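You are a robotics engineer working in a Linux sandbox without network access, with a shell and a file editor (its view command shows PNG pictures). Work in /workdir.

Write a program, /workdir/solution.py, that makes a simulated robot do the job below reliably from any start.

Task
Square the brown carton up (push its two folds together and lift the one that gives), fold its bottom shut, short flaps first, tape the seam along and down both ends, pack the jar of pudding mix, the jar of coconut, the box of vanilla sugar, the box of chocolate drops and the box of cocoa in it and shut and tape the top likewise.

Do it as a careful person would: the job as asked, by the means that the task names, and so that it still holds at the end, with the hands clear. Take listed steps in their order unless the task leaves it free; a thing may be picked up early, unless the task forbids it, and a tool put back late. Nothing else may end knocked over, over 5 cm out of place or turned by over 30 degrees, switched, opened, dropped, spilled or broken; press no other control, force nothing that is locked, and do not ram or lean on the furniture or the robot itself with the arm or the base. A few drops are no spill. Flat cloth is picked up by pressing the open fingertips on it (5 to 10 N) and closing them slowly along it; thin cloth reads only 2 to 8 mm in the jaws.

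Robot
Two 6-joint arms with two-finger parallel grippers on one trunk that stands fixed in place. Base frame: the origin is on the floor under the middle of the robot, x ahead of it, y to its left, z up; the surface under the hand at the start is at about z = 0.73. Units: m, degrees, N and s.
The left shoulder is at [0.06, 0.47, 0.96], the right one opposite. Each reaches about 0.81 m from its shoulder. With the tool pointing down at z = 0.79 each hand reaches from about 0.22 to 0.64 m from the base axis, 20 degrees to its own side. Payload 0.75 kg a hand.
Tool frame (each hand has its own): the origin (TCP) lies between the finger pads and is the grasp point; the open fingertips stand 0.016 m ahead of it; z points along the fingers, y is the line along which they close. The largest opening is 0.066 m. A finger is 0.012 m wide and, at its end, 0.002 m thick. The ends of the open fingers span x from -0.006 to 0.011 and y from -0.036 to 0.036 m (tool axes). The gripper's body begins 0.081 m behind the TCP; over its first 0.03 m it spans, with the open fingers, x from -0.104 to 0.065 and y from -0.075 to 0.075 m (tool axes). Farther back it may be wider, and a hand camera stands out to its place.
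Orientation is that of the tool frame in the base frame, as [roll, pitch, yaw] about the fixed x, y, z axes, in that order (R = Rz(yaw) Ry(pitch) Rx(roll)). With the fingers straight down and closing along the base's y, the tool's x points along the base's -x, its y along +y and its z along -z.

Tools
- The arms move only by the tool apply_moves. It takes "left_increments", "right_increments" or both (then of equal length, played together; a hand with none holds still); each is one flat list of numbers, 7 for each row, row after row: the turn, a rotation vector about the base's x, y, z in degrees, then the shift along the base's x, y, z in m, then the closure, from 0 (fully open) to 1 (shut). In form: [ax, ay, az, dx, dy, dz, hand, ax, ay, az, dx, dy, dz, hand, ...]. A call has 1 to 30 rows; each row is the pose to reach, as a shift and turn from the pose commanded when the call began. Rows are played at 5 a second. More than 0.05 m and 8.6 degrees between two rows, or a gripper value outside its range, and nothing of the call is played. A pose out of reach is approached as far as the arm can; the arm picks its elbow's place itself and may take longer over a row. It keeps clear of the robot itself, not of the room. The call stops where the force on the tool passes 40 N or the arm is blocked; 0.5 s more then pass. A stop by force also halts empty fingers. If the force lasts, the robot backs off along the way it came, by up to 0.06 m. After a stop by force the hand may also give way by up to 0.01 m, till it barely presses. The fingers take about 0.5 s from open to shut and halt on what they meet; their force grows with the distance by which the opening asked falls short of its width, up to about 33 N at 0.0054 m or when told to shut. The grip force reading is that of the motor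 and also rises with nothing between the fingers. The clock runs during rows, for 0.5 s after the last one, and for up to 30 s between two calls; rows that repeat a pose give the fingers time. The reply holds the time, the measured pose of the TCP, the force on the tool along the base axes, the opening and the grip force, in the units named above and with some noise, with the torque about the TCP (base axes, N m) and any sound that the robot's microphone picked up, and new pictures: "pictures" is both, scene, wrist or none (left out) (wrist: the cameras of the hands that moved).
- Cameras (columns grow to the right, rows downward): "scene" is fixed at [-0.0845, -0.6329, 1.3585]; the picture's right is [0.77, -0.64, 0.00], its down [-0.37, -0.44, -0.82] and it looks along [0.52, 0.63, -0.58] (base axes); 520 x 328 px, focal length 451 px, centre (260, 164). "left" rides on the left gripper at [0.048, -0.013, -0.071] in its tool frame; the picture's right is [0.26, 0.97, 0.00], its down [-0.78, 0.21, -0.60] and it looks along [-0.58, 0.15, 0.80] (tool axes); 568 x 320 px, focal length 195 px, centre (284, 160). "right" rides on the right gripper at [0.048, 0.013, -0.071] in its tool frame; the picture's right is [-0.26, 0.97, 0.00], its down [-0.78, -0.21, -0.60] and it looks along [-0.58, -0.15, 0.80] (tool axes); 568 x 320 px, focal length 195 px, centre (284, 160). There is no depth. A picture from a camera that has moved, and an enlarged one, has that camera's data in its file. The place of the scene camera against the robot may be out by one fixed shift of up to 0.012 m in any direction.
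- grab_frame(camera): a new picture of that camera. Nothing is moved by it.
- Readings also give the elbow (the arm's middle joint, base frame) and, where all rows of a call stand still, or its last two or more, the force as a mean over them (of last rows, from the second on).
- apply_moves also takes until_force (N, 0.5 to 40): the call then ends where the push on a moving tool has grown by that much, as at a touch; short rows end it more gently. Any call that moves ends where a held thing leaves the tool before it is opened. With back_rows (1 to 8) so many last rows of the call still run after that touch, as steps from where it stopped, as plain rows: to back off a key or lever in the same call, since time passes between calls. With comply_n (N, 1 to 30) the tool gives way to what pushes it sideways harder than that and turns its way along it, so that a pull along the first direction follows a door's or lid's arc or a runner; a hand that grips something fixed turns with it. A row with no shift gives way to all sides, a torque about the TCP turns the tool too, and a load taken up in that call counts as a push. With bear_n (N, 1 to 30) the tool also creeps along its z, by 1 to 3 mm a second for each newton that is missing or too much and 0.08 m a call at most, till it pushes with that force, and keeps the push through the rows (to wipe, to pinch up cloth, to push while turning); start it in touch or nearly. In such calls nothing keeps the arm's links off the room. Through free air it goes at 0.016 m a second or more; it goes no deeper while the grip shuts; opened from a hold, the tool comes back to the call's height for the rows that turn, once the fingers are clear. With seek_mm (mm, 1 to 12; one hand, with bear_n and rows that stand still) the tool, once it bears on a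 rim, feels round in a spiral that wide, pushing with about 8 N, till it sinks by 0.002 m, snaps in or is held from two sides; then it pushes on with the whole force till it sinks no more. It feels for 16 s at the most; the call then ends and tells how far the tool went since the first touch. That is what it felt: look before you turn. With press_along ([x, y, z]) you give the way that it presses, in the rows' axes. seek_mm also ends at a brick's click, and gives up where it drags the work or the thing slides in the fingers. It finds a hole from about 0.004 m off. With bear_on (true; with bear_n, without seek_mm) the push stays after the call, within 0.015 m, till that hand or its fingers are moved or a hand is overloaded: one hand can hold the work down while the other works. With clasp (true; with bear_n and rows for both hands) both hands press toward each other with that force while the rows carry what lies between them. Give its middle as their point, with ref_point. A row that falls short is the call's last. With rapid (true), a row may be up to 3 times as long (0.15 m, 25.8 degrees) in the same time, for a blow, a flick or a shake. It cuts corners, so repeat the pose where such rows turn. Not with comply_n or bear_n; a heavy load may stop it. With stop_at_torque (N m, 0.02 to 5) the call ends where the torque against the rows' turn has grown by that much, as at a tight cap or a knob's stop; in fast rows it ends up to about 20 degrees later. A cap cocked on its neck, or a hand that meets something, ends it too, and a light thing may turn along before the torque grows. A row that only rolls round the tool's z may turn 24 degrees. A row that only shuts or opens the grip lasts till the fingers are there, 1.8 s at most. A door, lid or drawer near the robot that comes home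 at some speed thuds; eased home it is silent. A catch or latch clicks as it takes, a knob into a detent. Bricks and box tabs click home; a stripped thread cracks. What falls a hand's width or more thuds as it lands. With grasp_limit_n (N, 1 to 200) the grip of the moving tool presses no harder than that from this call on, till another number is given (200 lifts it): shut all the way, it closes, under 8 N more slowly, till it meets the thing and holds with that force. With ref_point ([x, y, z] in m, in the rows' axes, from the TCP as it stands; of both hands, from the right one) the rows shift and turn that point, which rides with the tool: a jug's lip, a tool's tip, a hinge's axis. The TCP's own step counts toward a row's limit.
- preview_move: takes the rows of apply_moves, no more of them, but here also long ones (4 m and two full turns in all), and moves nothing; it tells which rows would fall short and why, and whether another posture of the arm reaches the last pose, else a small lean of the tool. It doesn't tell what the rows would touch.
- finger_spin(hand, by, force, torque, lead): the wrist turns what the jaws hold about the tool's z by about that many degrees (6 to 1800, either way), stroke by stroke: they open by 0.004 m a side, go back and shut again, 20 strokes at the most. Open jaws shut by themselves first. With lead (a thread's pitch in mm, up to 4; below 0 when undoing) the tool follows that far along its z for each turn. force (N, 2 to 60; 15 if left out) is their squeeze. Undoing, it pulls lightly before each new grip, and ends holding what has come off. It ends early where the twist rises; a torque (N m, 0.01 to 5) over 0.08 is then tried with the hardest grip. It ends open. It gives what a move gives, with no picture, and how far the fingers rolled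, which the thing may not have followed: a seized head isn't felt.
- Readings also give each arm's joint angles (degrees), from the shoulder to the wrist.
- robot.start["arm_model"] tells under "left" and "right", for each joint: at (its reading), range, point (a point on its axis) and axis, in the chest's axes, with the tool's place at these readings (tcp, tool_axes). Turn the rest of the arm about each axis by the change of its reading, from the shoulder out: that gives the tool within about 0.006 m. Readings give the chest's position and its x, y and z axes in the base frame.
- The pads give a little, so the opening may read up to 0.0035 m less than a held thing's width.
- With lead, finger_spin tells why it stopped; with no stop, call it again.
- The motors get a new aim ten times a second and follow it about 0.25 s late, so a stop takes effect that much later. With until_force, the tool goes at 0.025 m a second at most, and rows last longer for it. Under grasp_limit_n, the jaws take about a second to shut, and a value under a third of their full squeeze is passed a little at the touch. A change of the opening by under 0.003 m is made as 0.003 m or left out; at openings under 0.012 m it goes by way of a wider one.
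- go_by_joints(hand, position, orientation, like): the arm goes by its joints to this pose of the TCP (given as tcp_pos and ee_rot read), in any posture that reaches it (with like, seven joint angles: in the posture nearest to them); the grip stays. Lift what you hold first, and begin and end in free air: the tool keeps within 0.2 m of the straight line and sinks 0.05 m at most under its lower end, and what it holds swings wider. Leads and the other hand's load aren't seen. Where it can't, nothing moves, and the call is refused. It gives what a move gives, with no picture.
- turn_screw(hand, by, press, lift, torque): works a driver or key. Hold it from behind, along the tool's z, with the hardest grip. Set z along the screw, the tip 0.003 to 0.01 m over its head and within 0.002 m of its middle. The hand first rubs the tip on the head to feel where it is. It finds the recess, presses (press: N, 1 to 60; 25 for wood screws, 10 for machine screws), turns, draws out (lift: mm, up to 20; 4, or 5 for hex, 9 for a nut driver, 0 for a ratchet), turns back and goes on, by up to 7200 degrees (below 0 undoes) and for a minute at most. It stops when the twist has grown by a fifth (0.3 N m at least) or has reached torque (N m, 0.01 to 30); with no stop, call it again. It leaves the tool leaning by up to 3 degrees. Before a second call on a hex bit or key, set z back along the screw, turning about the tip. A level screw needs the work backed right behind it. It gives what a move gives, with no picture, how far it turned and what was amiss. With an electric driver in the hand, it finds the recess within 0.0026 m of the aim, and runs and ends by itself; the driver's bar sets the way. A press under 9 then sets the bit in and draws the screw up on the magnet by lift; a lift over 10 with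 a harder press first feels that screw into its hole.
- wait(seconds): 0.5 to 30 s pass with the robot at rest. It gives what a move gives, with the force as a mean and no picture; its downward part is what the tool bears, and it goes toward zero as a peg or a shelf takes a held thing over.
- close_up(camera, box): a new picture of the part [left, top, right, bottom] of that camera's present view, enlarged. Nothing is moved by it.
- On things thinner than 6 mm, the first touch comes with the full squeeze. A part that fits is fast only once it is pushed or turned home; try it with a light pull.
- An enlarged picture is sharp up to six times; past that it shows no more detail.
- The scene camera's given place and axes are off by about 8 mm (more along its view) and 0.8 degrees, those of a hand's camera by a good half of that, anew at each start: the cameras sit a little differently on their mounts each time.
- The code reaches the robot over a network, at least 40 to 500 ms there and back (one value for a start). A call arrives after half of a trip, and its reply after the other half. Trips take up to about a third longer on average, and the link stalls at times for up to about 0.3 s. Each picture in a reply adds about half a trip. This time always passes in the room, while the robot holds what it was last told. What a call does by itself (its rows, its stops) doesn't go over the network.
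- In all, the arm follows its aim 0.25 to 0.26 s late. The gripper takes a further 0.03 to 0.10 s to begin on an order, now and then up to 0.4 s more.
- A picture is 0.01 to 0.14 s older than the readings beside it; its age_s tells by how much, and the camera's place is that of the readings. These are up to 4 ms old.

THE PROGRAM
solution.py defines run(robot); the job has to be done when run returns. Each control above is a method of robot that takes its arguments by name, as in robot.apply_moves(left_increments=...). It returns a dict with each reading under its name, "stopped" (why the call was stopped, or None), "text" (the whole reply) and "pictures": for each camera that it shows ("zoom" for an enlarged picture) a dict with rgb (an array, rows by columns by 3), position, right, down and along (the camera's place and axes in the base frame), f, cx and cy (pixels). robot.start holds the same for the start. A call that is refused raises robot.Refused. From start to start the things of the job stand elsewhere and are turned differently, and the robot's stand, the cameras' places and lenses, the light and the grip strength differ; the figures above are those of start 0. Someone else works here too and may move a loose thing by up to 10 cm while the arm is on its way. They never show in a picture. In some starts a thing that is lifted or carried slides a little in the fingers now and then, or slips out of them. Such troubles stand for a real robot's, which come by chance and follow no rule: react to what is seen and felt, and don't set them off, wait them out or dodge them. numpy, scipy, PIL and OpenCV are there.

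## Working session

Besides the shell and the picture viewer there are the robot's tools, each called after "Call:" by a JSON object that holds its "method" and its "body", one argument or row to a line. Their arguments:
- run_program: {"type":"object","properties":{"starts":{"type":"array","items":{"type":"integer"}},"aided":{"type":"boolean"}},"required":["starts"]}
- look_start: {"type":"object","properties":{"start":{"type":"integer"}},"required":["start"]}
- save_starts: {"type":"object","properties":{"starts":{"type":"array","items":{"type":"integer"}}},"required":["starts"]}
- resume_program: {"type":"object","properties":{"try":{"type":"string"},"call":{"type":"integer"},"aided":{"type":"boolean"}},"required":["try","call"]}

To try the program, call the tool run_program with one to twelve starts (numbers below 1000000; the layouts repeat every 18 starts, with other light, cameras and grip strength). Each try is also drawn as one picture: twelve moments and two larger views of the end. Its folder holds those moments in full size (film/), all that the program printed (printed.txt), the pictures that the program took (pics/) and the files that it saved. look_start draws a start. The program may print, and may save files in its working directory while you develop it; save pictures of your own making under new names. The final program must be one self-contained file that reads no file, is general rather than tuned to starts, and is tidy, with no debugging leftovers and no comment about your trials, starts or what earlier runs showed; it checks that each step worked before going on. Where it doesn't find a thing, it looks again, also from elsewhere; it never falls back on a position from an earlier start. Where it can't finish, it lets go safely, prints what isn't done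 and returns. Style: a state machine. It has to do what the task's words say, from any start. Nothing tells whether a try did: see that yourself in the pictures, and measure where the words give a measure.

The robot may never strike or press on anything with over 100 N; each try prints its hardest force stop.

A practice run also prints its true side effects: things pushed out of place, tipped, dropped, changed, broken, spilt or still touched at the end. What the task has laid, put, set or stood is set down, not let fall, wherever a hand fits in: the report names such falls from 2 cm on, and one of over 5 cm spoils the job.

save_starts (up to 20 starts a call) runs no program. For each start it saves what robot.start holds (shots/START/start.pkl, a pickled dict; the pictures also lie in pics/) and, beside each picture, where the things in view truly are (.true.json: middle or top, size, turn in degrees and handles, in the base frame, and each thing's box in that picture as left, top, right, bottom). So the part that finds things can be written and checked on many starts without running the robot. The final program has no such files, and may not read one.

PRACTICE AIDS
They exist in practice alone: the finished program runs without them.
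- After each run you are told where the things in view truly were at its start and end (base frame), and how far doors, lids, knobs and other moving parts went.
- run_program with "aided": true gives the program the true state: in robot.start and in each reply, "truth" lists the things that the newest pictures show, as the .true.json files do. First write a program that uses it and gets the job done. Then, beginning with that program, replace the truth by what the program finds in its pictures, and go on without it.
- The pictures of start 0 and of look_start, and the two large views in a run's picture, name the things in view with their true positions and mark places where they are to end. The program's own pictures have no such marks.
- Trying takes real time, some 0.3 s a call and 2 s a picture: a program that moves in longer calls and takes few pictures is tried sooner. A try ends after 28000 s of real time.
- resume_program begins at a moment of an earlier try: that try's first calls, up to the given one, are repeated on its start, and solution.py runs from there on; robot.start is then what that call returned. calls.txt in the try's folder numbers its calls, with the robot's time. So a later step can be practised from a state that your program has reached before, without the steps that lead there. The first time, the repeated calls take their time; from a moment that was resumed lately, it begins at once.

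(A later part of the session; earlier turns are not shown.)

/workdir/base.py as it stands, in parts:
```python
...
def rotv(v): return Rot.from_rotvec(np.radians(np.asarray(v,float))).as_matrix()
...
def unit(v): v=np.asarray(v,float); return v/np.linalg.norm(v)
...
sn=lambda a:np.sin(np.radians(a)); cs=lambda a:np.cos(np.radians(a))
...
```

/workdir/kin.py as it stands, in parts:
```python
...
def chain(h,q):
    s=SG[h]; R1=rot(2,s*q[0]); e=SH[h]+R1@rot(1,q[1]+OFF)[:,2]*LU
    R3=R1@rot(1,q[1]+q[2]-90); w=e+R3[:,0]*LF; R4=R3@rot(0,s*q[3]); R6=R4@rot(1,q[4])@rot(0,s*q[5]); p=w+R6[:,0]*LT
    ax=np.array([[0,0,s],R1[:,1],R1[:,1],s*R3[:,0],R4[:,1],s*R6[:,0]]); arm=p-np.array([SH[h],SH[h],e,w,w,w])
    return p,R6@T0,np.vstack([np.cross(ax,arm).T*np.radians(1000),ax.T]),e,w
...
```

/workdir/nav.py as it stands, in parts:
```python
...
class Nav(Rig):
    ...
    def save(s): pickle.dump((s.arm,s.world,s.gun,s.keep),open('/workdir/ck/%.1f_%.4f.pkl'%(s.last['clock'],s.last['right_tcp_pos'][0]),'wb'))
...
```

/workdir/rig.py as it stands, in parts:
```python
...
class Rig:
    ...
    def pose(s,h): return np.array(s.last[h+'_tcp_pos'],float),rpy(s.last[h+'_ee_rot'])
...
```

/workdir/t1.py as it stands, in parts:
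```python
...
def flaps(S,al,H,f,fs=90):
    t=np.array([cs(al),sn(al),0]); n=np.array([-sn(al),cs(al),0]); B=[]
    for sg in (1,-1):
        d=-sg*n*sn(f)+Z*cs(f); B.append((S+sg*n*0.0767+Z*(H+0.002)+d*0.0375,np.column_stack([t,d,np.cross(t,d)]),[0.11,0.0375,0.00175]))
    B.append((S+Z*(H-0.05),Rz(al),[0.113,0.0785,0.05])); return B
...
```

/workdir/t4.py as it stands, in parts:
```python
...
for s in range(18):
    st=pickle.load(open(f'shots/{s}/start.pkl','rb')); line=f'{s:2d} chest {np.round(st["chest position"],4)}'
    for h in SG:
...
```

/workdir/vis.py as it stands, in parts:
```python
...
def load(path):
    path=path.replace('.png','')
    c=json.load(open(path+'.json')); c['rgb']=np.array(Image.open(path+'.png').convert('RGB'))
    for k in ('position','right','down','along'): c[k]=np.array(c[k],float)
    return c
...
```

View /workdir/view/m.png

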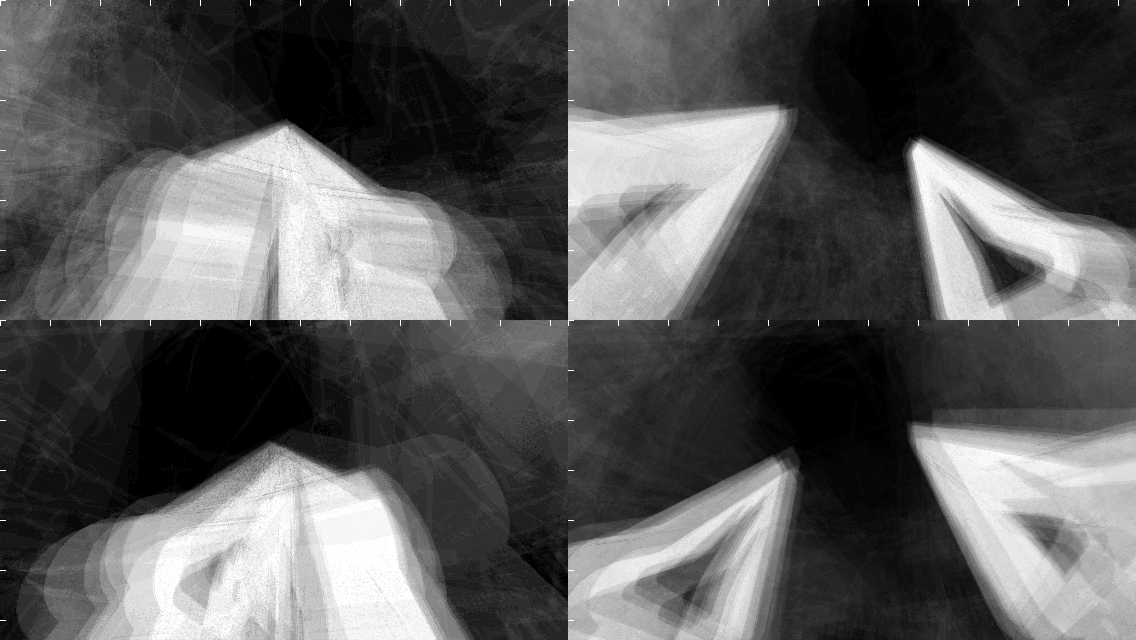

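```bash
cd /workdir; cat > fit.py <<'E'
import cv2
from kin import *
from scipy.ndimage import map_coordinates
CUBE=np.array([[a,b,c] for a in(0,1) for b in(0,1) for c in(0,1)],float)
CARD=0.0035
def slab(o,a,b,c): return o+CUBE@np.array([a,b,c])
def carton(th,flaps):
    """flat-frame panels: u along the folds, v across, z up; flaps[(wall,end)] in degrees"""
    U=np.array([1.,0,0]); V=np.array([0,1.,0]); Z=np.array([0,0,1.]); d=-V*cs(th)+Z*sn(th); n=V*sn(th)+Z*cs(th); h=Z*CARD
    walls={'front':(h-0.11*V,0.22*V,-Z,0.0505),'back':(h-0.11*V+0.15*d,0.22*V,Z,0.0505),'left':(h+0.11*V,0.15*d,n,0.047),'right':(h-0.11*V,0.15*d,-n,0.047)}
    parts=[]
    for k,(o,w,out,e) in walls.items():
        parts.append(slab(o-U*e,U*2*e,w,out*CARD)); g=unit(w)*0.002
        for sg in(-1,1):
            f=flaps.get((k,sg),0); parts.append(slab(o+U*e*sg+g,0.075*(U*sg*cs(f)-out*sn(f)),w-2*g,CARD*(out*cs(f)+U*sg*sn(f))))
    return np.array(parts)
def soft(x,lo,hi,w): return np.clip(np.minimum(x-lo,hi-x)/w+0.5,0,1)
class View:
    def __init__(s,cam,pic,opening=0.066):
        s.cam=cam; s.rgb=pic['rgb'].astype(np.float32); s.p=np.array(pic['position']); s.A=np.array([pic['right'],pic['down'],pic['along']]); s.f=pic['f']; s.c=np.array([pic['cx'],pic['cy']])
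        s.blind=np.zeros(s.rgb.shape[:2],np.uint8)
        if cam!='scene':
            k=opening/0.066
            for shut,wide in(([(290,113),(190,140),(110,115),(20,230),(20,330),(290,330)],[(234,95),(130,92),(0,85),(-50,230),(-50,330),(145,330)]),([(284,113),(385,175),(440,175),(540,230),(540,330),(284,330)],[(335,128),(480,185),(540,200),(620,230),(620,330),(350,330)])):
                P=np.array(shut)*(1-k)+np.array(wide)*k
                if cam=='right': P[:,0]=568-P[:,0]
                cv2.fillPoly(s.blind,[P.astype(np.int32)],1)
            s.blind=cv2.dilate(s.blind,np.ones((7,7),np.uint8))
        f=cv2.GaussianBlur(s.rgb,(0,0),0.7)+4; l=np.log(f); s.l1=l[...,0]-l[...,1]; s.l2=l[...,1]-l[...,2]; s.v=f.max(2)
        grey=(np.abs(s.l1)<0.2)&(np.abs(s.l2)<0.2)&(s.v>70)&(s.v<245)&(s.blind==0)
        s.white=np.array([np.median(s.l1[grey]),np.median(s.l2[grey])]) if grey.sum()>500 else np.zeros(2)
        s.l1=s.l1-s.white[0]; s.l2=s.l2-s.white[1]
        s.brown=soft(s.l1+s.l2,0.36,1.35,0.2)*soft(s.l1/np.maximum(s.l1+s.l2,0.1),0.2,0.62,0.1)
    def project(s,P,pose=None):
        p,A=pose or (s.p,s.A); d=(P-p)@A.T
        return d[...,:2]/np.maximum(d[...,2:],1e-3)*s.f+s.c-0.5,d[...,2]
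def sample(img,uv): return map_coordinates(img,[uv[...,1],uv[...,0]],order=1,mode='nearest')
def edges(view,pose,parts,score,reach,gap=5):
    uv,depth=view.project(parts,pose); H,W=view.blind.shape; mask=np.zeros((H,W),np.uint8); out=[]; n=parts.shape[1]
    for i in np.flatnonzero(depth.min(1)>0.02):
        k=cv2.convexHull(uv[i].astype(np.float32),returnPoints=False).ravel(); cv2.fillConvexPoly(mask,np.round(uv[i][k]*16).astype(np.int32),1,shift=4); mid=uv[i].mean(0)
        for a,b in zip(k,np.roll(k,-1)):
            e=uv[i,b]-uv[i,a]; l=np.hypot(*e); m=int(min(l,600)/gap+0.5)
            if m:
                nr=np.array([e[1],-e[0]])/l; nr*=np.sign(nr@(uv[i,a]-mid))
                out.append(np.c_[np.tile([i*n+a,i*n+b,*nr],(m,1)),(np.arange(m)+0.5)/m])
    if not out: return None
    E=np.vstack(out); a,b,nr,t=E[:,0].astype(int),E[:,1].astype(int),E[:,2:4],E[:,4:]; V=parts.reshape(-1,3); at=view.project(V[a]*(1-t)+V[b]*t,pose)[0]
    ok=((at>2)&(at<[W-3,H-3])).all(1)&(sample(mask,at+nr*2)==0)&(sample(mask,at+nr*5)==0)&(sample(view.blind,at)==0)
    a,b,nr,t,at=a[ok],b[ok],nr[ok],t[ok],at[ok]
    if not len(a): return None
    k=np.arange(-reach-4,reach+4.1); line=at[:,None]+nr[:,None]*k[:,None]; m=sample(score,line); c=np.cumsum(m,1)
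    step=((c[:,3:-5]-c[:,:-8])-(c[:,7:-1]-c[:,4:-4]))/3; kk=k[4:-4]
    bad=(sample(view.blind,line)>0)|(line<1).any(2)|(line>[W-2,H-2]).any(2); step[bad[:,4:-4]|bad[:,1:-7]|bad[:,7:-1]]=0
    j=np.argmax(step*(1-0.3*(kk/reach)**2),1); found=step[np.arange(len(j)),j]>0.4
    line=at[:,None]+nr[:,None]*(kk[j][:,None]+np.arange(-2.5,2.6))[...,None]; warm=sample(view.rgb[...,0]-view.rgb[...,2],line)
    g=np.maximum(-np.diff(sample(score,line),axis=1),0)+1e-6; d=kk[j]+(g*np.arange(-2,2.1)).sum(1)/g.sum(1)
    return dict(a=a[found],b=b[found],t=t[found],n=nr[found],to=(at+nr*d[:,None])[found],seen=len(a))
def solve(views,model,x,sigma,reaches,score='brown',x0=None,gap=5):
    """model(x) -> (parts, [pose of each view]); sigma: prior spread of x about x0"""
    x=np.array(x,float); x0=x.copy() if x0 is None else x0; sigma=np.array(sigma,float)
    for reach in reaches:
        parts,poses=model(x); found=[edges(v,p,parts,getattr(v,score),reach,gap) for v,p in zip(views,poses)]
        def residual(x):
            parts,poses=model(x); V=parts.reshape(-1,3)
            return np.concatenate([((v.project(V[e['a']]*(1-e['t'])+V[e['b']]*e['t'],p)[0]-e['to'])*e['n']).sum(1) for v,p,e in zip(views,poses,found) if e]+[[]])
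        r=residual(x)
        if not len(r): return x,0,None,found
        J=np.array([(residual(x+d*0.01)-r)/0.01 for d in np.diag(sigma)]).T; dx=np.zeros(len(x)); scale=max(0.7,reach/6)
        for _ in range(6):
            w=1/(1+((r+J@dx)/scale)**2)/(3*scale)**2; N=J.T@(J*w[:,None])+np.eye(len(x))
            dx=np.linalg.solve(N,-J.T@(w*r)-(x-x0)/sigma)
        x=x+dx*sigma; r=r+J@dx
    return x,(np.abs(r)<1.5).sum()/sum(e['seen'] for e in found if e),np.linalg.inv(N)*np.outer(sigma,sigma),found
def draw(view,pose,parts,e=None):
    im=np.clip(view.rgb*1.2,0,255).astype(np.uint8); uv,d=view.project(parts,pose)
    for i in np.flatnonzero(d.min(1)>0.02): cv2.polylines(im,[np.round(cv2.convexHull(uv[i].astype(np.float32))*16).astype(np.int32)],True,(0,255,255),1,cv2.LINE_AA,4)
    if e:
        for p in e['to']: im[int(p[1]+0.5),int(p[0]+0.5)]=(255,0,255)
    return im
E
cat > t7.py <<'E'
import pickle,time
from fit import *
from PIL import Image
out={}; ims=[]; t0=time.time()
for s in (2,5,7,8,10,13,14,16):
    C,G,log,truth=pickle.load(open(f'runs/065_start{s}/cal.pkl','rb')); parts=C+carton(2,{})@G.T; rows=[]
    for i,e in enumerate(log):
        h,r,q,op,c=e[:5]; v=View(h,c,op or 0)
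        model=lambda x:(parts,[(v.p+x[:3],v.A@rotv(x[3:]).T)])
        x,good,cov,found=solve([v],model,np.zeros(6),[0.015]*3+[4]*3,[40,30,20,12,8,5,3,3])
        rows.append((h,q,op,v.p,v.A,x,good,cov,e[5:],v.white))
        if s in(2,7,10,16) and i in(1,5,17,20): ims.append(cv2.resize(draw(v,model(x)[1][0],parts,found[0]),None,fx=0.75,fy=0.75,interpolation=cv2.INTER_AREA))
        if s==7: print(h[0],np.round(q,0) if q else '',(x[:3]*1000).round(1),(v.A@x[3:]).round(1),round(good,2),(np.sqrt(np.diag(cov))*[1000,1000,1000,1,1,1]).round(1))
    out[s]=rows
pickle.dump(out,open('pnp.pkl','wb')); print(time.time()-t0)
Image.fromarray(np.vstack([np.hstack(ims[i:i+4]) for i in range(0,16,4)])).save('view/m.png')
E
python t7.py
```

```text
r [ 62. -13.   0. 123. -27.  75. 106.] [-9.   5.4  4.9] [ 3.6 -2.5  1.4] 0.98 [5.5 7.9 2.9 1.  0.7 0.5]
r [ 19.  -6.   0. 129.   1.  50.   9.] [-4.4  6.2 10.1] [ 0.5 -1.   5.7] 0.99 [2.  4.1 1.  0.5 0.4 0.3]
r [ 12. -24.   0. 127.   6.  62. -15.] [-7.4  0.8  9.6] [-0.7 -0.2  5.1] 1.0 [ 6.  10.4  3.2  1.2  1.   0.6]
r [18. 17.  0. 90.  1. 74. 65.] [-0.6  1.1 12. ] [ 3.4 -0.4  3.4] 0.94 [6.6 4.5 2.1 0.8 1.  0.2]
r [ -37.  -35.    0.  134.   16.   77. -104.] [-0.1 -6.1  4.3] [-2.9 -2.5  2.7] 0.94 [5.9 3.5 3.9 0.5 0.9 0.3]
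r [ 34. -14.   0. 124.   2.  57.  16.] [-7.8  6.3  9.5] [ 0.6 -0.8  5.2] 0.97 [4.6 6.6 2.2 0.8 0.7 0.4]
r [ 49. -27.   0. 137. -12.  52.  61.] [-7.9  4.3 10.6] [ 2.6 -1.3  4.1] 0.93 [3.2 7.4 2.  1.  0.5 0.4]
r [ 64.   6.   0.  97. -23.  78. 120.] [-4.5  9.7  0.2] [ 2.2 -3.4  1.5] 0.93 [ 4.6  5.1 11.4  1.   1.1  0.5]
r [ 20. -16.   0. 126.   2.  70.  -5.] [-10.2  -1.6   6. ] [-1.   1.2  5.1] 0.98 [7.8 5.  3.9 0.7 1.4 0.3]
r [ 40.  17.   0.  86. -28.  76. 107.] [-1.7  4.8  7.1] [ 3.3 -2.9  1.5] 0.97 [5.7 4.8 3.  0.9 0.8 0.3]
r [ 39.   8.   0. 103.  -0.  69.  20.] [-3.7  3.7 11. ] [1.4 0.3 5.2] 0.99 [4.  5.6 5.  0.8 0.9 0.3]
r [ 21.   3.   0. 121.  -1.  52.   4.] [-5.4  5.6  9.3] [ 0.2 -0.9  5.7] 1.0 [3.3 6.7 0.9 0.9 0.7 0.3]
r [-22. -28.   0. 145.  20.  45. -94.] [-5.5 -6.9  4.6] [-2.1 -3.2  4.1] 0.94 [8.9 5.5 3.  1.  1.7 0.5]
r [   8.    5.    0.  100.   16.   61. -149.] [ 3.5 -5.4 11.3] [-0.6 -3.9  2.3] 1.0 [10.1  9.8  6.8  1.6  1.4  0.6]
l [ 69.  58.   0.  40. -14.  45.  16.] [0.4 3.4 5.8] [-2.5 -1.8 -4.1] 0.89 [2.5 1.8 4.5 0.7 0.3 0.4]
l [ 66.  58.   0.  28.  25.  67. -26.] [-8.  -1.3  6.4] [-4.6  0.8 -1.6] 0.93 [1.9 2.5 5.3 0.7 0.4 0.3]
l [ 78.  48.   0.  61. -56.  35. -80.] [-9.6  5.6  0.5] [-1.8  4.8  0.6] 0.96 [2.7 3.3 6.8 0.8 0.7 0.4]
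l [ 80.  44.   0.  56. -30.  42.  25.] [-12.1  -0.9   6.5] [-2.2 -0.3 -3.6] 0.96 [5.6 4.6 4.  0.6 0.4 0.7]
l [  56.   60.    0.   24.   -0.   55. -164.] [-0.1  5.6 13.8] [1.7 4.6 0.3] 0.99 [6.2 3.  2.8 0.5 0.9 0.3]
l [ 73.  47.   0.  56. -11.  36.  45.] [-5.3  4.8  9.5] [-0.7 -1.8 -4.4] 0.97 [4.8 3.3 5.5 0.8 0.7 0.4]
l [  54.   59.    0.   33.   30.   51. -162.] [-0.3  5.9 11.5] [2.3 4.6 0.8] 0.99 [5.  2.8 5.1 0.7 0.7 0.5]
l [75. 42.  0. 63. -7. 41. -4.] [-2.5  4.9  2.3] [-4.2 -0.8 -2.6] 0.9 [2.8 1.9 6.5 0.6 0.5 0.4]
l [ 56.  56.   0.  40.  13.  39. -46.] [4.8 5.  6.6] [-4.2  2.  -1.9] 0.99 [3.1 1.9 3.3 0.5 0.4 0.3]
l [ 80.  43.   0.  71. -49.  34.  45.] [-9.3  5.2  2.7] [-1.5 -1.2 -4.1] 0.89 [4.4 2.5 7.1 0.6 0.6 0.5]
l [ 63.  41.   0.  53.  34.  52. -39.] [-0.7  0.7  8.5] [-4.4  1.4 -1.6] 0.95 [6.6 3.7 5.  0.6 0.5 0.7]
l [ 59.  55.   0.  37.   0.  46. -31.] [1.4 3.4 8. ] [-4.   1.  -2.5] 0.98 [3.1 1.9 3.7 0.5 0.4 0.3]
l [ 81.  50.   0.  44. -34.  48. -84.] [-5.8  1.3  7.4] [-2.6  4.3 -0.5] 0.97 [4.2 5.5 6.9 1.  0.6 0.4]
l [ 53.  51.   0.  62.  66.  44. -47.] [6.1 6.  4.8] [-3.8  0.9 -1.2] 0.94 [9.5 4.3 9.3 1.  0.8 0.5]
s  [ 2.5 -1.3 -8.6] [0.2 0.7 0.6] 0.91 [13.6 13.3  6.7  0.7  0.7  0.4]
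10.756751298904419
```

View /workdir/view/m.png

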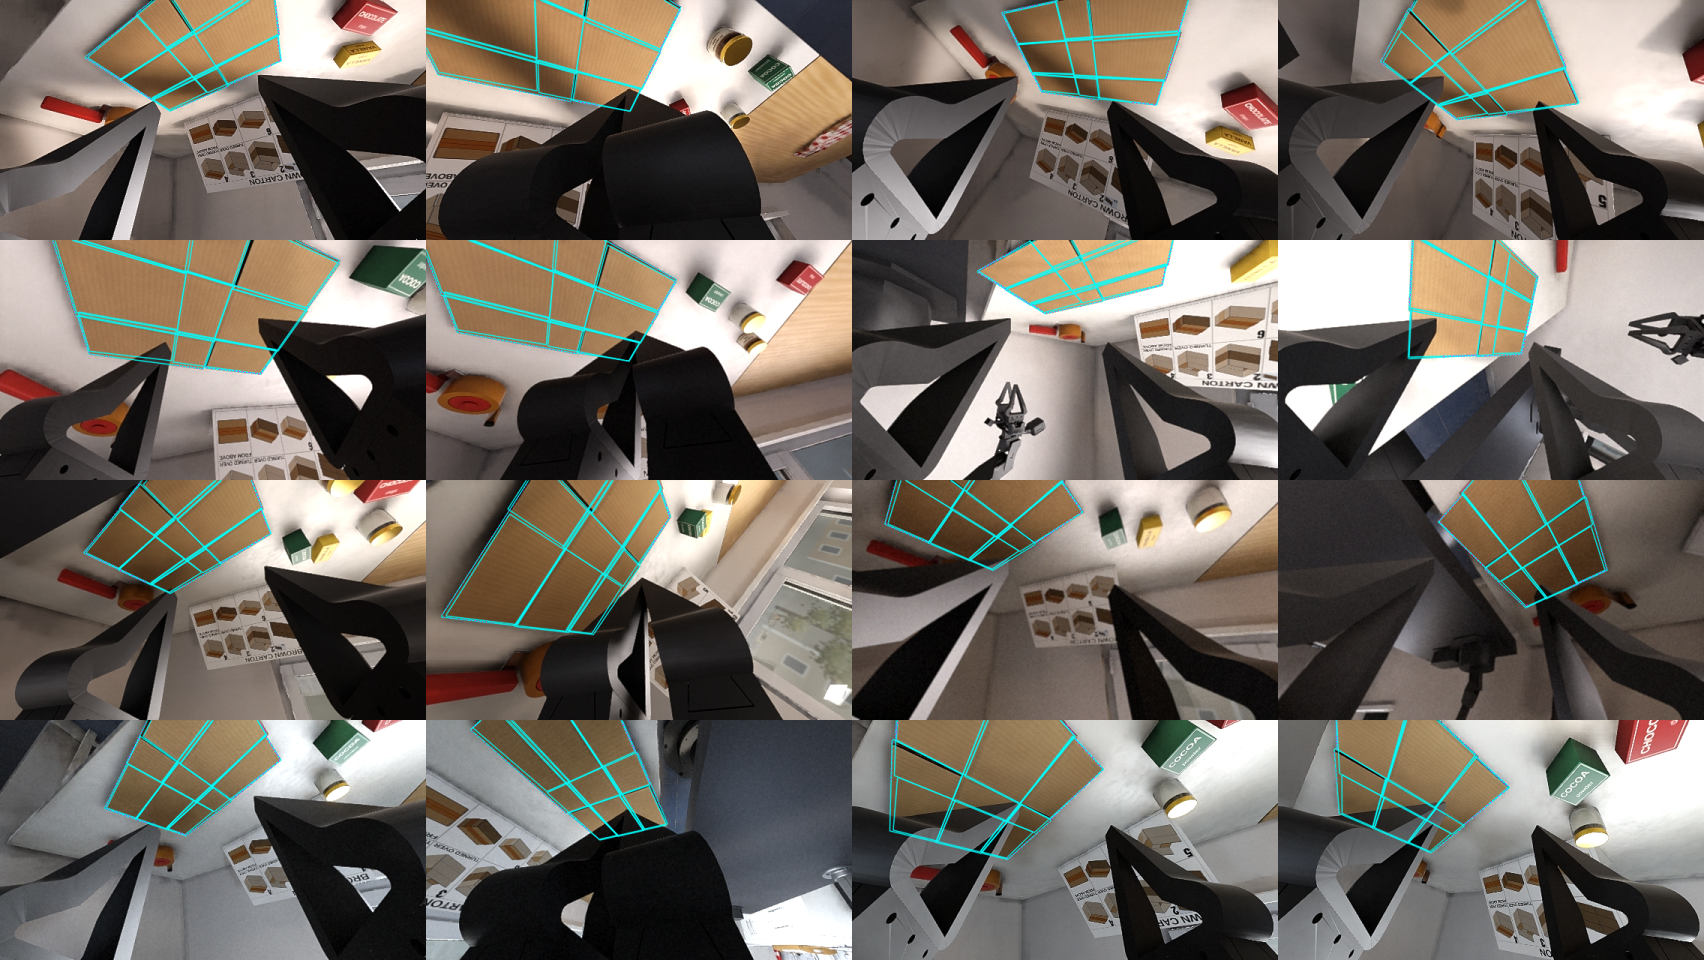

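```bash
cd /workdir; cat > t8.py <<'E'
import pickle
from fit import *
D=pickle.load(open('pnp.pkl','rb'))
for s in (7,10):
  for h,q,op,p,A,x,good,cov,rest,white in D[s][:-1]:
    q=np.array([q[0],q[1],*q[3:]]); P,R,J,e,w=chain(h,q); Q=rotv(x[3:]); d=p+x[:3]+Q@(P-p)-P
    print(s,h[0],q.round(),'tcp',(d*1000).round(),'rot world',x[3:].round(1),'tool',(R.T@x[3:]).round(1),'wristjoints',np.linalg.solve(J[3:,3:],x[3:]).round(1),round(good,2))
E
python t8.py
```

```text
7 r [ 62. -13. 123. -27.  75. 106.] tcp [-13.   5.  -0.] rot world [ 3.   2.5 -2.4] tool [0.2 3.8 2.6] wristjoints [ 3.8 -0.8  1.6] 0.98
7 r [ 19.  -6. 129.   1.  50.   9.] tcp [-5.  5. 10.] rot world [ 3.1  0.5 -4.8] tool [-2.6 -0.1  5.2] wristjoints [ 3.3 -0.5  3. ] 0.99
7 r [ 12. -24. 127.   6.  62. -15.] tcp [-7.  1. 10.] rot world [ 3.9  0.4 -3.4] tool [-2.6 -1.4  4.2] wristjoints [ 3.3 -0.7  2.7] 1.0
7 r [18. 17. 90.  1. 74. 65.] tcp [-3.  5.  9.] rot world [ 3.7  0.1 -3.1] tool [-2.5  2.9  3. ] wristjoints [ 3.8 -1.1  1.9] 0.94
7 r [ -37.  -35.  134.   16.   77. -104.] tcp [ 4. -7.  8.] rot world [ 2.8 -1.6 -3.5] tool [ 1.2 -2.7  3.7] wristjoints [ 3.  -0.5  3. ] 0.94
7 r [ 34. -14. 124.   2.  57.  16.] tcp [-8.  5.  9.] rot world [ 3.3  1.4 -3.9] tool [-2.5 -0.1  4.6] wristjoints [ 2.9 -0.8  3.1] 0.97
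7 r [ 49. -27. 137. -12.  52.  61.] tcp [-11.   4.   7.] rot world [ 3.4  2.4 -2.8] tool [-2.   2.1  4.1] wristjoints [ 3.6 -0.8  1.9] 0.93
7 r [ 64.   6.  97. -23.  78. 120.] tcp [-9. 10. -4.] rot world [ 2.4  2.  -2.9] tool [1.2 2.6 3.2] wristjoints [ 2.9 -0.3  2.6] 0.93
7 r [ 20. -16. 126.   2.  70.  -5.] tcp [-9.  1.  7.] rot world [ 4.  -0.2 -3.4] tool [-3.6 -1.9  3.3] wristjoints [ 4.  -1.7  2. ] 0.98
7 r [ 40.  17.  86. -28.  76. 107.] tcp [-6.  7.  2.] rot world [ 3.8  1.4 -2.4] tool [0.5 3.6 3. ] wristjoints [ 3.7 -0.5  2. ] 0.97
7 r [ 39.   8. 103.  -0.  69.  20.] tcp [-5.  4. 10.] rot world [ 3.2  1.7 -4. ] tool [-3.6  0.5  4. ] wristjoints [ 3.8 -0.7  2.7] 0.99
7 r [ 21.   3. 121.  -1.  52.   4.] tcp [-6.  4.  9.] rot world [ 3.   0.4 -4.9] tool [-2.6 -0.4  5.1] wristjoints [ 3.3 -0.6  3.1] 1.0
7 r [-22. -28. 145.  20.  45. -94.] tcp [-2. -9.  8.] rot world [ 3.3 -1.1 -4.3] tool [ 0.6 -2.   5.2] wristjoints [ 2.9 -0.5  3.1] 0.94
7 r [   8.    5.  100.   16.   61. -149.] tcp [ 7. -1. 14.] rot world [ 2.5  0.3 -3.8] tool [ 1.8 -0.1  4.2] wristjoints [ 1.9 -0.9  3.3] 1.0
7 l [ 69.  58.  40. -14.  45.  16.] tcp [-1.  1. 10.] rot world [-4.9  1.4 -0.5] tool [ 3.1 -3.4 -2.2] wristjoints [ 2.9 -4.2  0.1] 0.89
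7 l [ 66.  58.  28.  25.  67. -26.] tcp [-4. -3. 12.] rot world [-4.1  0.4  2.8] tool [-0.9 -4.5 -1.8] wristjoints [ 1.3 -4.5  1.3] 0.93
7 l [ 78.  48.  61. -56.  35. -80.] tcp [-14.   0.   4.] rot world [-4.3  1.8 -2.2] tool [-4.5 -0.6 -2.4] wristjoints [-0.3 -4.5  2.6] 0.96
7 l [ 80.  44.  56. -30.  42.  25.] tcp [-12.  -2.  10.] rot world [-3.8  1.7  0.1] tool [ 1.7 -2.7 -2.7] wristjoints [ 0.6 -3.2  2.2] 0.96
7 l [  56.   60.   24.   -0.   55. -164.] tcp [-1. -1. 17.] rot world [-4.8  1.   0.2] tool [-3.4  2.6 -2.5] wristjoints [ 3.1 -3.5  0.7] 0.99
7 l [ 73.  47.  56. -11.  36.  45.] tcp [-6.  3. 12.] rot world [-4.6  1.6  0.2] tool [ 3.8 -1.7 -2.5] wristjoints [ 2.4 -3.9  0.5] 0.97
7 l [  54.   59.   33.   30.   51. -162.] tcp [ 2. -0. 16.] rot world [-4.6  0.2  2.4] tool [-3.4  3.4 -2.1] wristjoints [ 2.9 -4.3  0.3] 0.99
7 l [75. 42. 63. -7. 41. -4.] tcp [-3.  3.  8.] rot world [-4.9  0.9  0.1] tool [ 1.  -4.6 -1.6] wristjoints [ 2.1 -4.6  0.1] 0.9
7 l [ 56.  56.  40.  13.  39. -46.] tcp [ 7.  5. 13.] rot world [-4.8  0.5  1.5] tool [-1.6 -3.9 -2.7] wristjoints [ 2.8 -3.8  0.5] 0.99
7 l [ 80.  43.  71. -49.  34.  45.] tcp [-11.   4.   5.] rot world [-3.7  2.4 -0.9] tool [ 2.9 -2.4 -2.6] wristjoints [ 0.6 -3.7  2. ] 0.89
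7 l [ 63.  41.  53.  34.  52. -39.] tcp [ 4.  0. 14.] rot world [-3.8  0.7  3. ] tool [-1.3 -4.2 -2.1] wristjoints [ 2.  -4.1  0.9] 0.95
7 l [ 59.  55.  37.   0.  46. -31.] tcp [ 2.  2. 14.] rot world [-4.7  0.7  0.8] tool [-0.4 -4.  -2.6] wristjoints [ 2.4 -3.6  0.9] 0.98
7 l [ 81.  50.  44. -34.  48. -84.] tcp [-9. -3. 12.] rot world [-4.4  2.4 -0.8] tool [-3.7 -1.8 -3. ] wristjoints [ 1.8 -3.8  1.8] 0.97
7 l [ 53.  51.  62.  66.  44. -47.] tcp [11.  7.  8.] rot world [-2.   0.   3.5] tool [-1.  -3.6 -1.5] wristjoints [ 2.8 -3.2 -0.5] 0.94
10 r [ 22. -21. 123.  14.  75. -76.] tcp [ 15. -11.   1.] rot world [ 2.4 -1.   2.3] tool [ 0.7 -2.3 -2.6] wristjoints [ 2.2 -1.2 -3.1] 0.92
10 r [ 80.   5. 102. -27.  74.  96.] tcp [-11.   5.   7.] rot world [1.8 0.6 3.4] tool [-3.   0.8 -2.3] wristjoints [ 0.5 -3.1 -2.4] 0.92
10 r [ 45. -14. 118.   5.  60.  -8.] tcp [-5. -1.  6.] rot world [ 1.8 -2.2  1.8] tool [-0.  -2.7 -2. ] wristjoints [ 0.5 -2.7 -2.2] 0.99
10 r [ 42.  -1. 120.  -2.  50. -21.] tcp [-2. -3.  7.] rot world [ 2.  -1.6  2.1] tool [ 0.3 -2.7 -2. ] wristjoints [ 0.9 -2.6 -2.6] 0.96
10 r [ 21. -47. 139.  12.  76. -72.] tcp [10. -4.  8.] rot world [ 1.2 -1.4  1.4] tool [ 1.  -1.3 -1.6] wristjoints [ 1.  -1.4 -1.8] 0.9
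10 r [ 36. -27. 154.  52.  21.   2.] tcp [-2. -1.  8.] rot world [-0.1 -1.7  0.3] tool [-0.5 -1.1 -1.2] wristjoints [ 1.2 -1.1 -2.3] 0.88
10 r [  57.  -22.  142.  -47.   40. -128.] tcp [ 1. 10.  9.] rot world [1.1 0.4 3.2] tool [ 2.8  1.1 -1.6] wristjoints [ 1.3 -2.9 -2.6] 0.92
10 r [ 77.  27.  66. -22.  82. 104.] tcp [-9.  9.  8.] rot world [2.2 0.4 2.9] tool [-2.7  1.7 -1.9] wristjoints [ 1. -3. -2.] 0.89
10 r [ 51.  -3. 112.   3.  72.   0.] tcp [ 6. -5.  9.] rot world [2.9 0.3 3. ] tool [-2.  -1.9 -3.2] wristjoints [ 2.1 -1.9 -3.8] 0.81
10 r [ 49.  12.  88.   4.  77. 142.] tcp [ 3. 15.  5.] rot world [ 1.1 -0.6  1.8] tool [-0.4  1.2 -1.9] wristjoints [ 0.5 -1.1 -2. ] 0.9
10 r [ 52. -38. 140. -10.  69.  46.] tcp [-5.  4.  9.] rot world [ 1.4 -1.   2.9] tool [-1.8 -1.3 -2.5] wristjoints [ 0.4 -2.2 -2.6] 0.88
10 r [ 25. -34. 148.  10.  45. -68.] tcp [ 4. -0.  6.] rot world [ 0.2 -2.2  1.2] tool [ 1.8 -0.7 -1.6] wristjoints [-0.  -1.9 -1.6] 0.89
10 r [  30.   12.   91.   16.   65. -152.] tcp [1. 6. 9.] rot world [ 0.5 -3.3  1.1] tool [ 0.7  2.7 -2. ] wristjoints [-0.7 -2.7 -1.7] 0.93
10 r [ 49.  -0. 101.   2.  78.  -1.] tcp [-6. -2.  7.] rot world [ 2.6 -1.8  2. ] tool [-0.4 -3.  -2. ] wristjoints [ 0.5 -3.  -2.1] 0.96
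10 l [50. 17. 99. 70. 38. -3.] tcp [7. 2. 2.] rot world [-1.8  4.   2.7] tool [ 2.  -0.2 -4.7] wristjoints [ 3.2 -0.1  2.2] 0.84
10 l [58. 20. 94. -1. 46. 28.] tcp [ 3. 10. -6.] rot world [-1.   3.2  5.5] tool [ 0.6  1.3 -6.2] wristjoints [1.6 0.9 5.1] 0.96
10 l [  67.   36.   54.  -10.   78. -116.] tcp [-3.  2. -2.] rot world [0.1 3.6 4.8] tool [ 1.1 -3.1 -5. ] wristjoints [2.4 2.4 4.5] 0.99
10 l [ 82.  17.  85. -36.  64.  53.] tcp [ 12.  19. -10.] rot world [-1.3  3.3  4.7] tool [ 0.1  2.9 -5.1] wristjoints [2.6 1.6 4. ] 0.95
10 l [ 41.  34.  74.  40.  65. -50.] tcp [5. 4. 5.] rot world [-1.5  3.9  3.1] tool [ 2.1 -2.  -4.3] wristjoints [3.2 0.3 2.9] 0.91
10 l [70. 18. 87. -0. 69. 58.] tcp [-4. 10. -2.] rot world [0.8 2.4 5.4] tool [-0.5  2.1 -5.5] wristjoints [1.6 1.6 5. ] 0.79
10 l [ 63.  45.  30.   7.  95. -67.] tcp [-7.  1. -0.] rot world [0.6 2.3 2.6] tool [ 1.7 -0.8 -3. ] wristjoints [1.4 1.2 3.1] 0.91
10 l [ 83.  12. 108. -52.  29. -11.] tcp [13.  8. -8.] rot world [-0.8  3.   5.5] tool [ 1.   2.1 -5.8] wristjoints [1.2 2.3 4.8] 0.96
10 l [66. 25. 78. -9. 51. 32.] tcp [10. 11. -7.] rot world [-0.8  4.5  4.7] tool [ 0.9  2.5 -6. ] wristjoints [2.7 1.6 4.3] 0.92
10 l [ 74.  17.  86. -16.  65.  23.] tcp [ 3.  8. -6.] rot world [0.4 2.8 4.9] tool [ 0.7  2.7 -4.9] wristjoints [1.8 2.2 4.2] 0.95
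10 l [76. 51. 39. -6. 77. 42.] tcp [  6.   8. -11.] rot world [0.7 2.5 4.3] tool [-0.3  2.1 -4.5] wristjoints [1.2 1.8 4.3] 0.76
10 l [ 71.  15. 103. -18.  42.  53.] tcp [ 11.  13. -10.] rot world [-0.7  3.3  5.3] tool [-0.2  2.1 -6. ] wristjoints [2.3 1.4 4.3] 0.84
10 l [  53.   37.   59.   13.   72. -104.] tcp [-0.  1.  1.] rot world [-0.5  3.7  3.1] tool [ 0.6 -2.7 -4. ] wristjoints [2.6 1.2 3.2] 0.85
10 l [ 54.  42.  44.   3.  84. -14.] tcp [-4.  4.  2.] rot world [0.3 1.9 2.9] tool [ 1.1  0.9 -3.1] wristjoints [0.8 1.2 3.1] 0.92
```

```bash
cd /workdir; cat > t9.py <<'E'
import pickle,time,sys
from fit import *
def corrected(v,x):
    p0,R0=v.pose; p1,R1=chain(v.cam,v.q+x[:6])[:2]; pn,Rn=v.nom
    Q=R1@Rn.T; p=p0+p1-pn; R=Q@R0
    return p+Q@(v.p-p0)+R@x[6:9], v.A@R0@rotv(x[9:12]).T@R.T
np.set_printoptions(precision=1)
for s in (2,5,7,8,10,13,14,16):
    C,G,log,truth=pickle.load(open(f'runs/065_start{s}/cal.pkl','rb')); parts=C+carton(2,{})@G.T
    for h in SG:
        V=[]
        for e in log:
            if e[0]!=h: continue
            v=View(h,e[4],e[3]); v.q=np.array([e[2][0],e[2][1],*e[2][3:]]); v.nom=fk(h,v.q)
            Rn=v.nom[1]; A0=np.array([[0.26,0.97,0],[-0.78,0.21,-0.6],[-0.58,0.15,0.8]]); 
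            if h=='right': A0=np.array([[-0.26,0.97,0],[-0.78,-0.21,-0.6],[-0.58,-0.15,0.8]])
            v.pose=v.nom; V.append(v)
        model=lambda x:(parts,[corrected(v,x) for v in V])
        x,good,cov,found=solve(V,model,np.zeros(12),[1,1,1,3,3,3]+[0.003]*3+[0.6]*3,[40,30,20,12,8,5,4,4],gap=8)
        P=model(x)[1]; Vx=parts.reshape(-1,3)
        rs=[((v.project(Vx[e['a']]*(1-e['t'])+Vx[e['b']]*e['t'],p)[0]-e['to'])*e['n']).sum(1) for v,p,e in zip(V,P,found)]
        print(s,h[0],'dq',x[:6],'mount',x[6:9]*1000,x[9:],'good',round(good,2),'rms',np.array([np.sqrt(np.mean(r**2)) for r in rs]))
E
python t9.py
```

```text
2 l dq [-1.7 -0.4  0.1  5.   0.4 -0.6] mount [ 2.5 -0.5 -6. ] [-0.1 -0.5  0. ] good 0.82 rms [0.7 0.9 1.1 0.9 0.6 3.4 0.8 1.2 0.9 1.1 1.  0.9 0.9 1.7]
2 r dq [-0.4  0.1 -0.4  0.9  0.3  1.1] mount [-4.4  2.5  2.4] [ 0.2  0.3 -0.1] good 0.89 rms [1.  0.9 0.8 0.6 0.7 0.8 1.4 0.7 0.8 0.7 0.8 1.  1.4 0.7]
5 l dq [ 0.7  0.2 -0.2 -2.6  0.4 -0.1] mount [ 2.  -4.1 -4.2] [-0.2  0.1  0.1] good 0.91 rms [0.7 0.8 1.  0.8 0.8 1.1 1.1 0.7 0.6 1.1 0.8 0.6 0.8 0.8]
5 r dq [-0.1 -0.4  0.7  2.3 -2.3  0.8] mount [ 7.6  0.7 -5.4] [-0.3  0.1  0.1] good 0.88 rms [0.7 0.9 0.7 0.9 1.  1.2 0.7 1.  0.8 1.1 0.7 0.9 1.6 1.3]
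7 l dq [-0.1 -0.2 -0.   2.3 -3.1  0.6] mount [ 5.9  0.7 -7.5] [-0.5 -0.6 -0.1] good 0.8 rms [1.3 1.5 1.1 0.8 1.7 1.  0.8 1.2 1.2 1.2 1.2 1.1 1.2 1.2]
7 r dq [-1.2 -0.6  0.5  3.5 -1.   1.2] mount [ 3.6  1.1 -8.2] [-0.2  0.5  0.1] good 0.84 rms [0.9 0.6 1.3 1.7 1.8 0.8 1.2 0.9 0.8 0.8 0.7 0.8 1.5 0.7]
8 l dq [ 1.4 -0.5  0.7 -2.2 -2.8 -2. ] mount [ 5.9 -1.2 -3.1] [-0.1 -0.3  0.1] good 0.84 rms [1.4 1.1 1.1 0.7 1.3 0.8 1.  1.  1.  1.1 1.3 0.7 0.8 0.9]
8 r dq [ 0.1 -0.2  0.2  0.3 -0.7  0.1] mount [ 2.6  3.9 -5.5] [ 0.2 -0.1 -0.1] good 0.89 rms [0.9 0.7 0.8 0.8 0.5 1.  0.7 1.  1.3 0.6 0.6 1.  1.  0.6]
10 l dq [-1.7 -0.4  0.4  3.3  1.6  2.2] mount [-1.7  2.9  4.5] [-0.1 -0.2 -0.2] good 0.81 rms [1.1 0.7 0.6 0.9 0.7 1.6 1.3 1.  0.7 0.9 1.3 0.9 1.2 1.4]
10 r dq [ 0.7 -0.1 -0.   0.1 -1.9 -1.4] mount [ 5.7 -1.1 -6.3] [-0.2 -0.1  0. ] good 0.79 rms [1.1 0.9 0.7 1.6 1.2 1.2 1.  1.5 1.4 1.3 1.3 1.3 1.3 0.9]
13 l dq [ 0.4  0.   0.5  0.5 -3.2  0.2] mount [-0.  -1.4  1.1] [-0.7 -0.8  0. ] good 0.8 rms [1.3 1.1 1.3 0.9 1.7 2.1 0.9 1.5 1.2 1.2 0.9 2.1 1.  0.7]
13 r dq [ 0.1  0.6 -0.9  0.5 -0.3 -3.2] mount [-1.6 -5.1 -4.8] [ 0.5 -0.6  0.1] good 0.86 rms [1.4 0.8 0.8 0.6 0.8 1.1 0.6 1.1 1.5 0.8 0.8 0.9 1.1 2.5]
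14 l dq [ 1.   0.6 -0.5 -3.7  1.  -2.5] mount [-1.3 -0.5  3.1] [0.1 0.4 0.1] good 0.93 rms [0.8 0.8 0.7 0.8 0.5 0.7 0.8 0.7 0.7 0.9 0.8 0.7 1.2 0.7]
14 r dq [-1.3  0.9 -1.   3.   1.3 -1.5] mount [-1.1  2.6 -3.1] [ 0.  -0.3 -0.2] good 0.88 rms [0.6 1.2 1.3 0.8 0.9 0.9 1.4 1.  1.1 1.  0.7 1.  0.7 0.8]
16 l dq [ 0.3  0.   0.3 -1.6 -0.3 -0.6] mount [ 4.4 -0.5 -5.1] [ 0.5 -0.2  0. ] good 0.91 rms [0.9 0.8 1.  0.8 0.9 0.7 0.7 0.7 0.9 0.6 0.9 0.8 1.  0.8]
16 r dq [ 0.3  0.   0.1  0.5 -2.3  2.3] mount [-0.4  4.6 -3.3] [ 0.1 -0.2 -0.1] good 0.86 rms [0.9 1.  0.5 0.9 0.7 0.8 1.1 1.3 0.6 2.3 0.8 0.9 0.7 1.6]
```

```bash
cd /workdir; cat > t10.py <<'E'
import pickle,time,sys
from fit import *
from PIL import Image
D=pickle.load(open('pnp.pkl','rb')); res=0.0004
us=np.arange(0.14,-0.14,-res); vs=np.arange(0.125,-0.275,-res); Vv,Uu=np.meshgrid(vs,us)
zz=np.interp(Vv,[-0.26,-0.04,0.11],[0.012,0.012,0.007]); acc=0; wt=0
for s in (2,5,7,8,10,13,14,16):
    C,G,log,truth=pickle.load(open(f'runs/065_start{s}/cal.pkl','rb')); P=C+np.stack([Uu,Vv,zz],-1)@G.T
    for e,row in zip(log[:14],D[s]):
        v=View(e[0],e[4],e[3]); x=row[5]; pose=(v.p+x[:3],v.A@rotv(x[3:]).T); uv,d=v.project(P,pose); uv=uv.astype(np.float32)
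        dist=np.linalg.norm(P-pose[0],axis=2); steep=(pose[0][2]-0.74)/dist
        w=cv2.remap(1-v.blind,uv[...,0],uv[...,1],cv2.INTER_NEAREST)*(0.2/d)**4*steep**8
        im=cv2.remap(v.rgb,uv[...,0],uv[...,1],cv2.INTER_CUBIC); im*=110/np.median(im[...,1][w>0])
        acc=acc+im*w[...,None]; wt=wt+w
im=np.clip(acc/wt[...,None],0,255).astype(np.uint8)
for part in carton(2,{}):
    q=np.c_[(0.125-part[:,1])/res,(0.14-part[:,0])/res].astype(np.float32); cv2.polylines(im,[np.round(cv2.convexHull(q)).astype(np.int32)],True,(0,255,255),1)
Image.fromarray(im).save('view/m.png')
E
python t10.py
```

```text
(no output)
```

View /workdir/view/m.png

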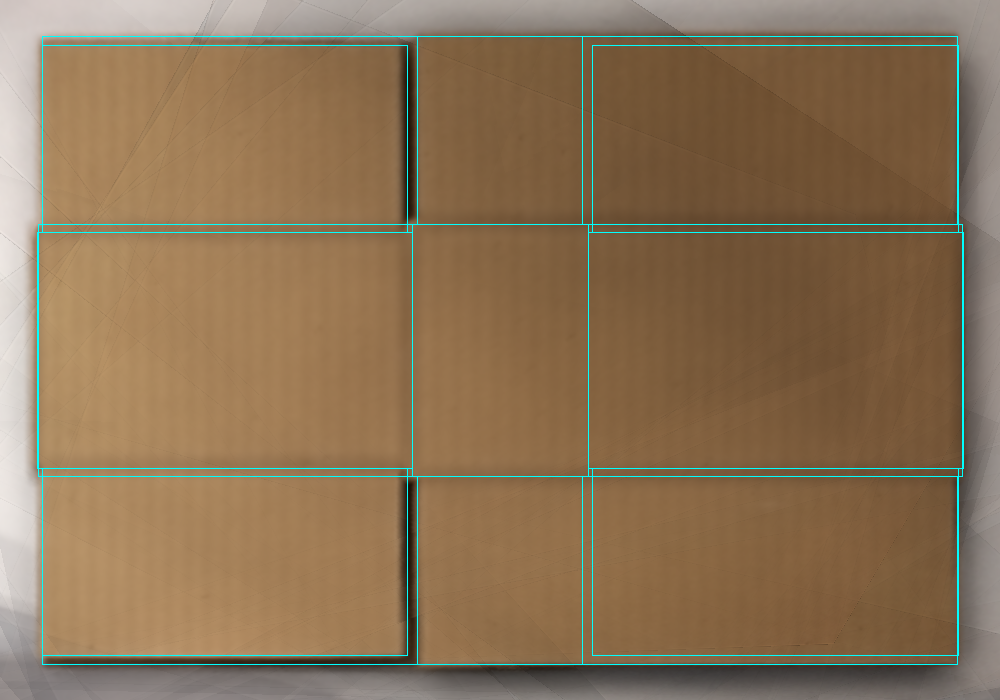

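```bash
cd /workdir; cat > t11.py <<'E'
import pickle,time,sys
from fit import *
from PIL import Image
rows=[]
for s,h in ((2,'right'),(7,'right'),(16,'right'),(5,'left')):
    C,G,log,truth=pickle.load(open(f'runs/065_start{s}/cal.pkl','rb')); E=[e for e in log if e[0]==h and e[3]>0.06]
    im=np.mean([e[4]['rgb'] for e in E],0); im=255*(im/im.max())**0.6
    im=cv2.resize(im[85:185,180:390].astype(np.uint8),None,fx=4,fy=4,interpolation=cv2.INTER_CUBIC)
    v=View(h,E[0][4]); q=E[0][2]; p,R=fk(h,np.array([q[0],q[1],*q[3:]]))
    for x in(-0.006,0.0,0.006,0.011):
        for y in(-0.033,0.033,-0.036,0.036):
            uv=v.project(p+R@[x,y,0.016])[0]; cv2.circle(im,(int((uv[0]+0.5-180)*4),int((uv[1]+0.5-85)*4)),2,(0,255,255),-1)
    rows.append(im)
Image.fromarray(np.vstack([np.hstack(rows[:2]),np.hstack(rows[2:])])).save('view/m.png')
print(R.T@(v.p-p),(v.A@R).round(4))
E
python t11.py
```

```text
[ 0.0477 -0.0132 -0.0709] [[ 0.2556  0.9668  0.001 ]
 [-0.7741  0.2053 -0.5987]
 [-0.579   0.1523  0.8009]]
```

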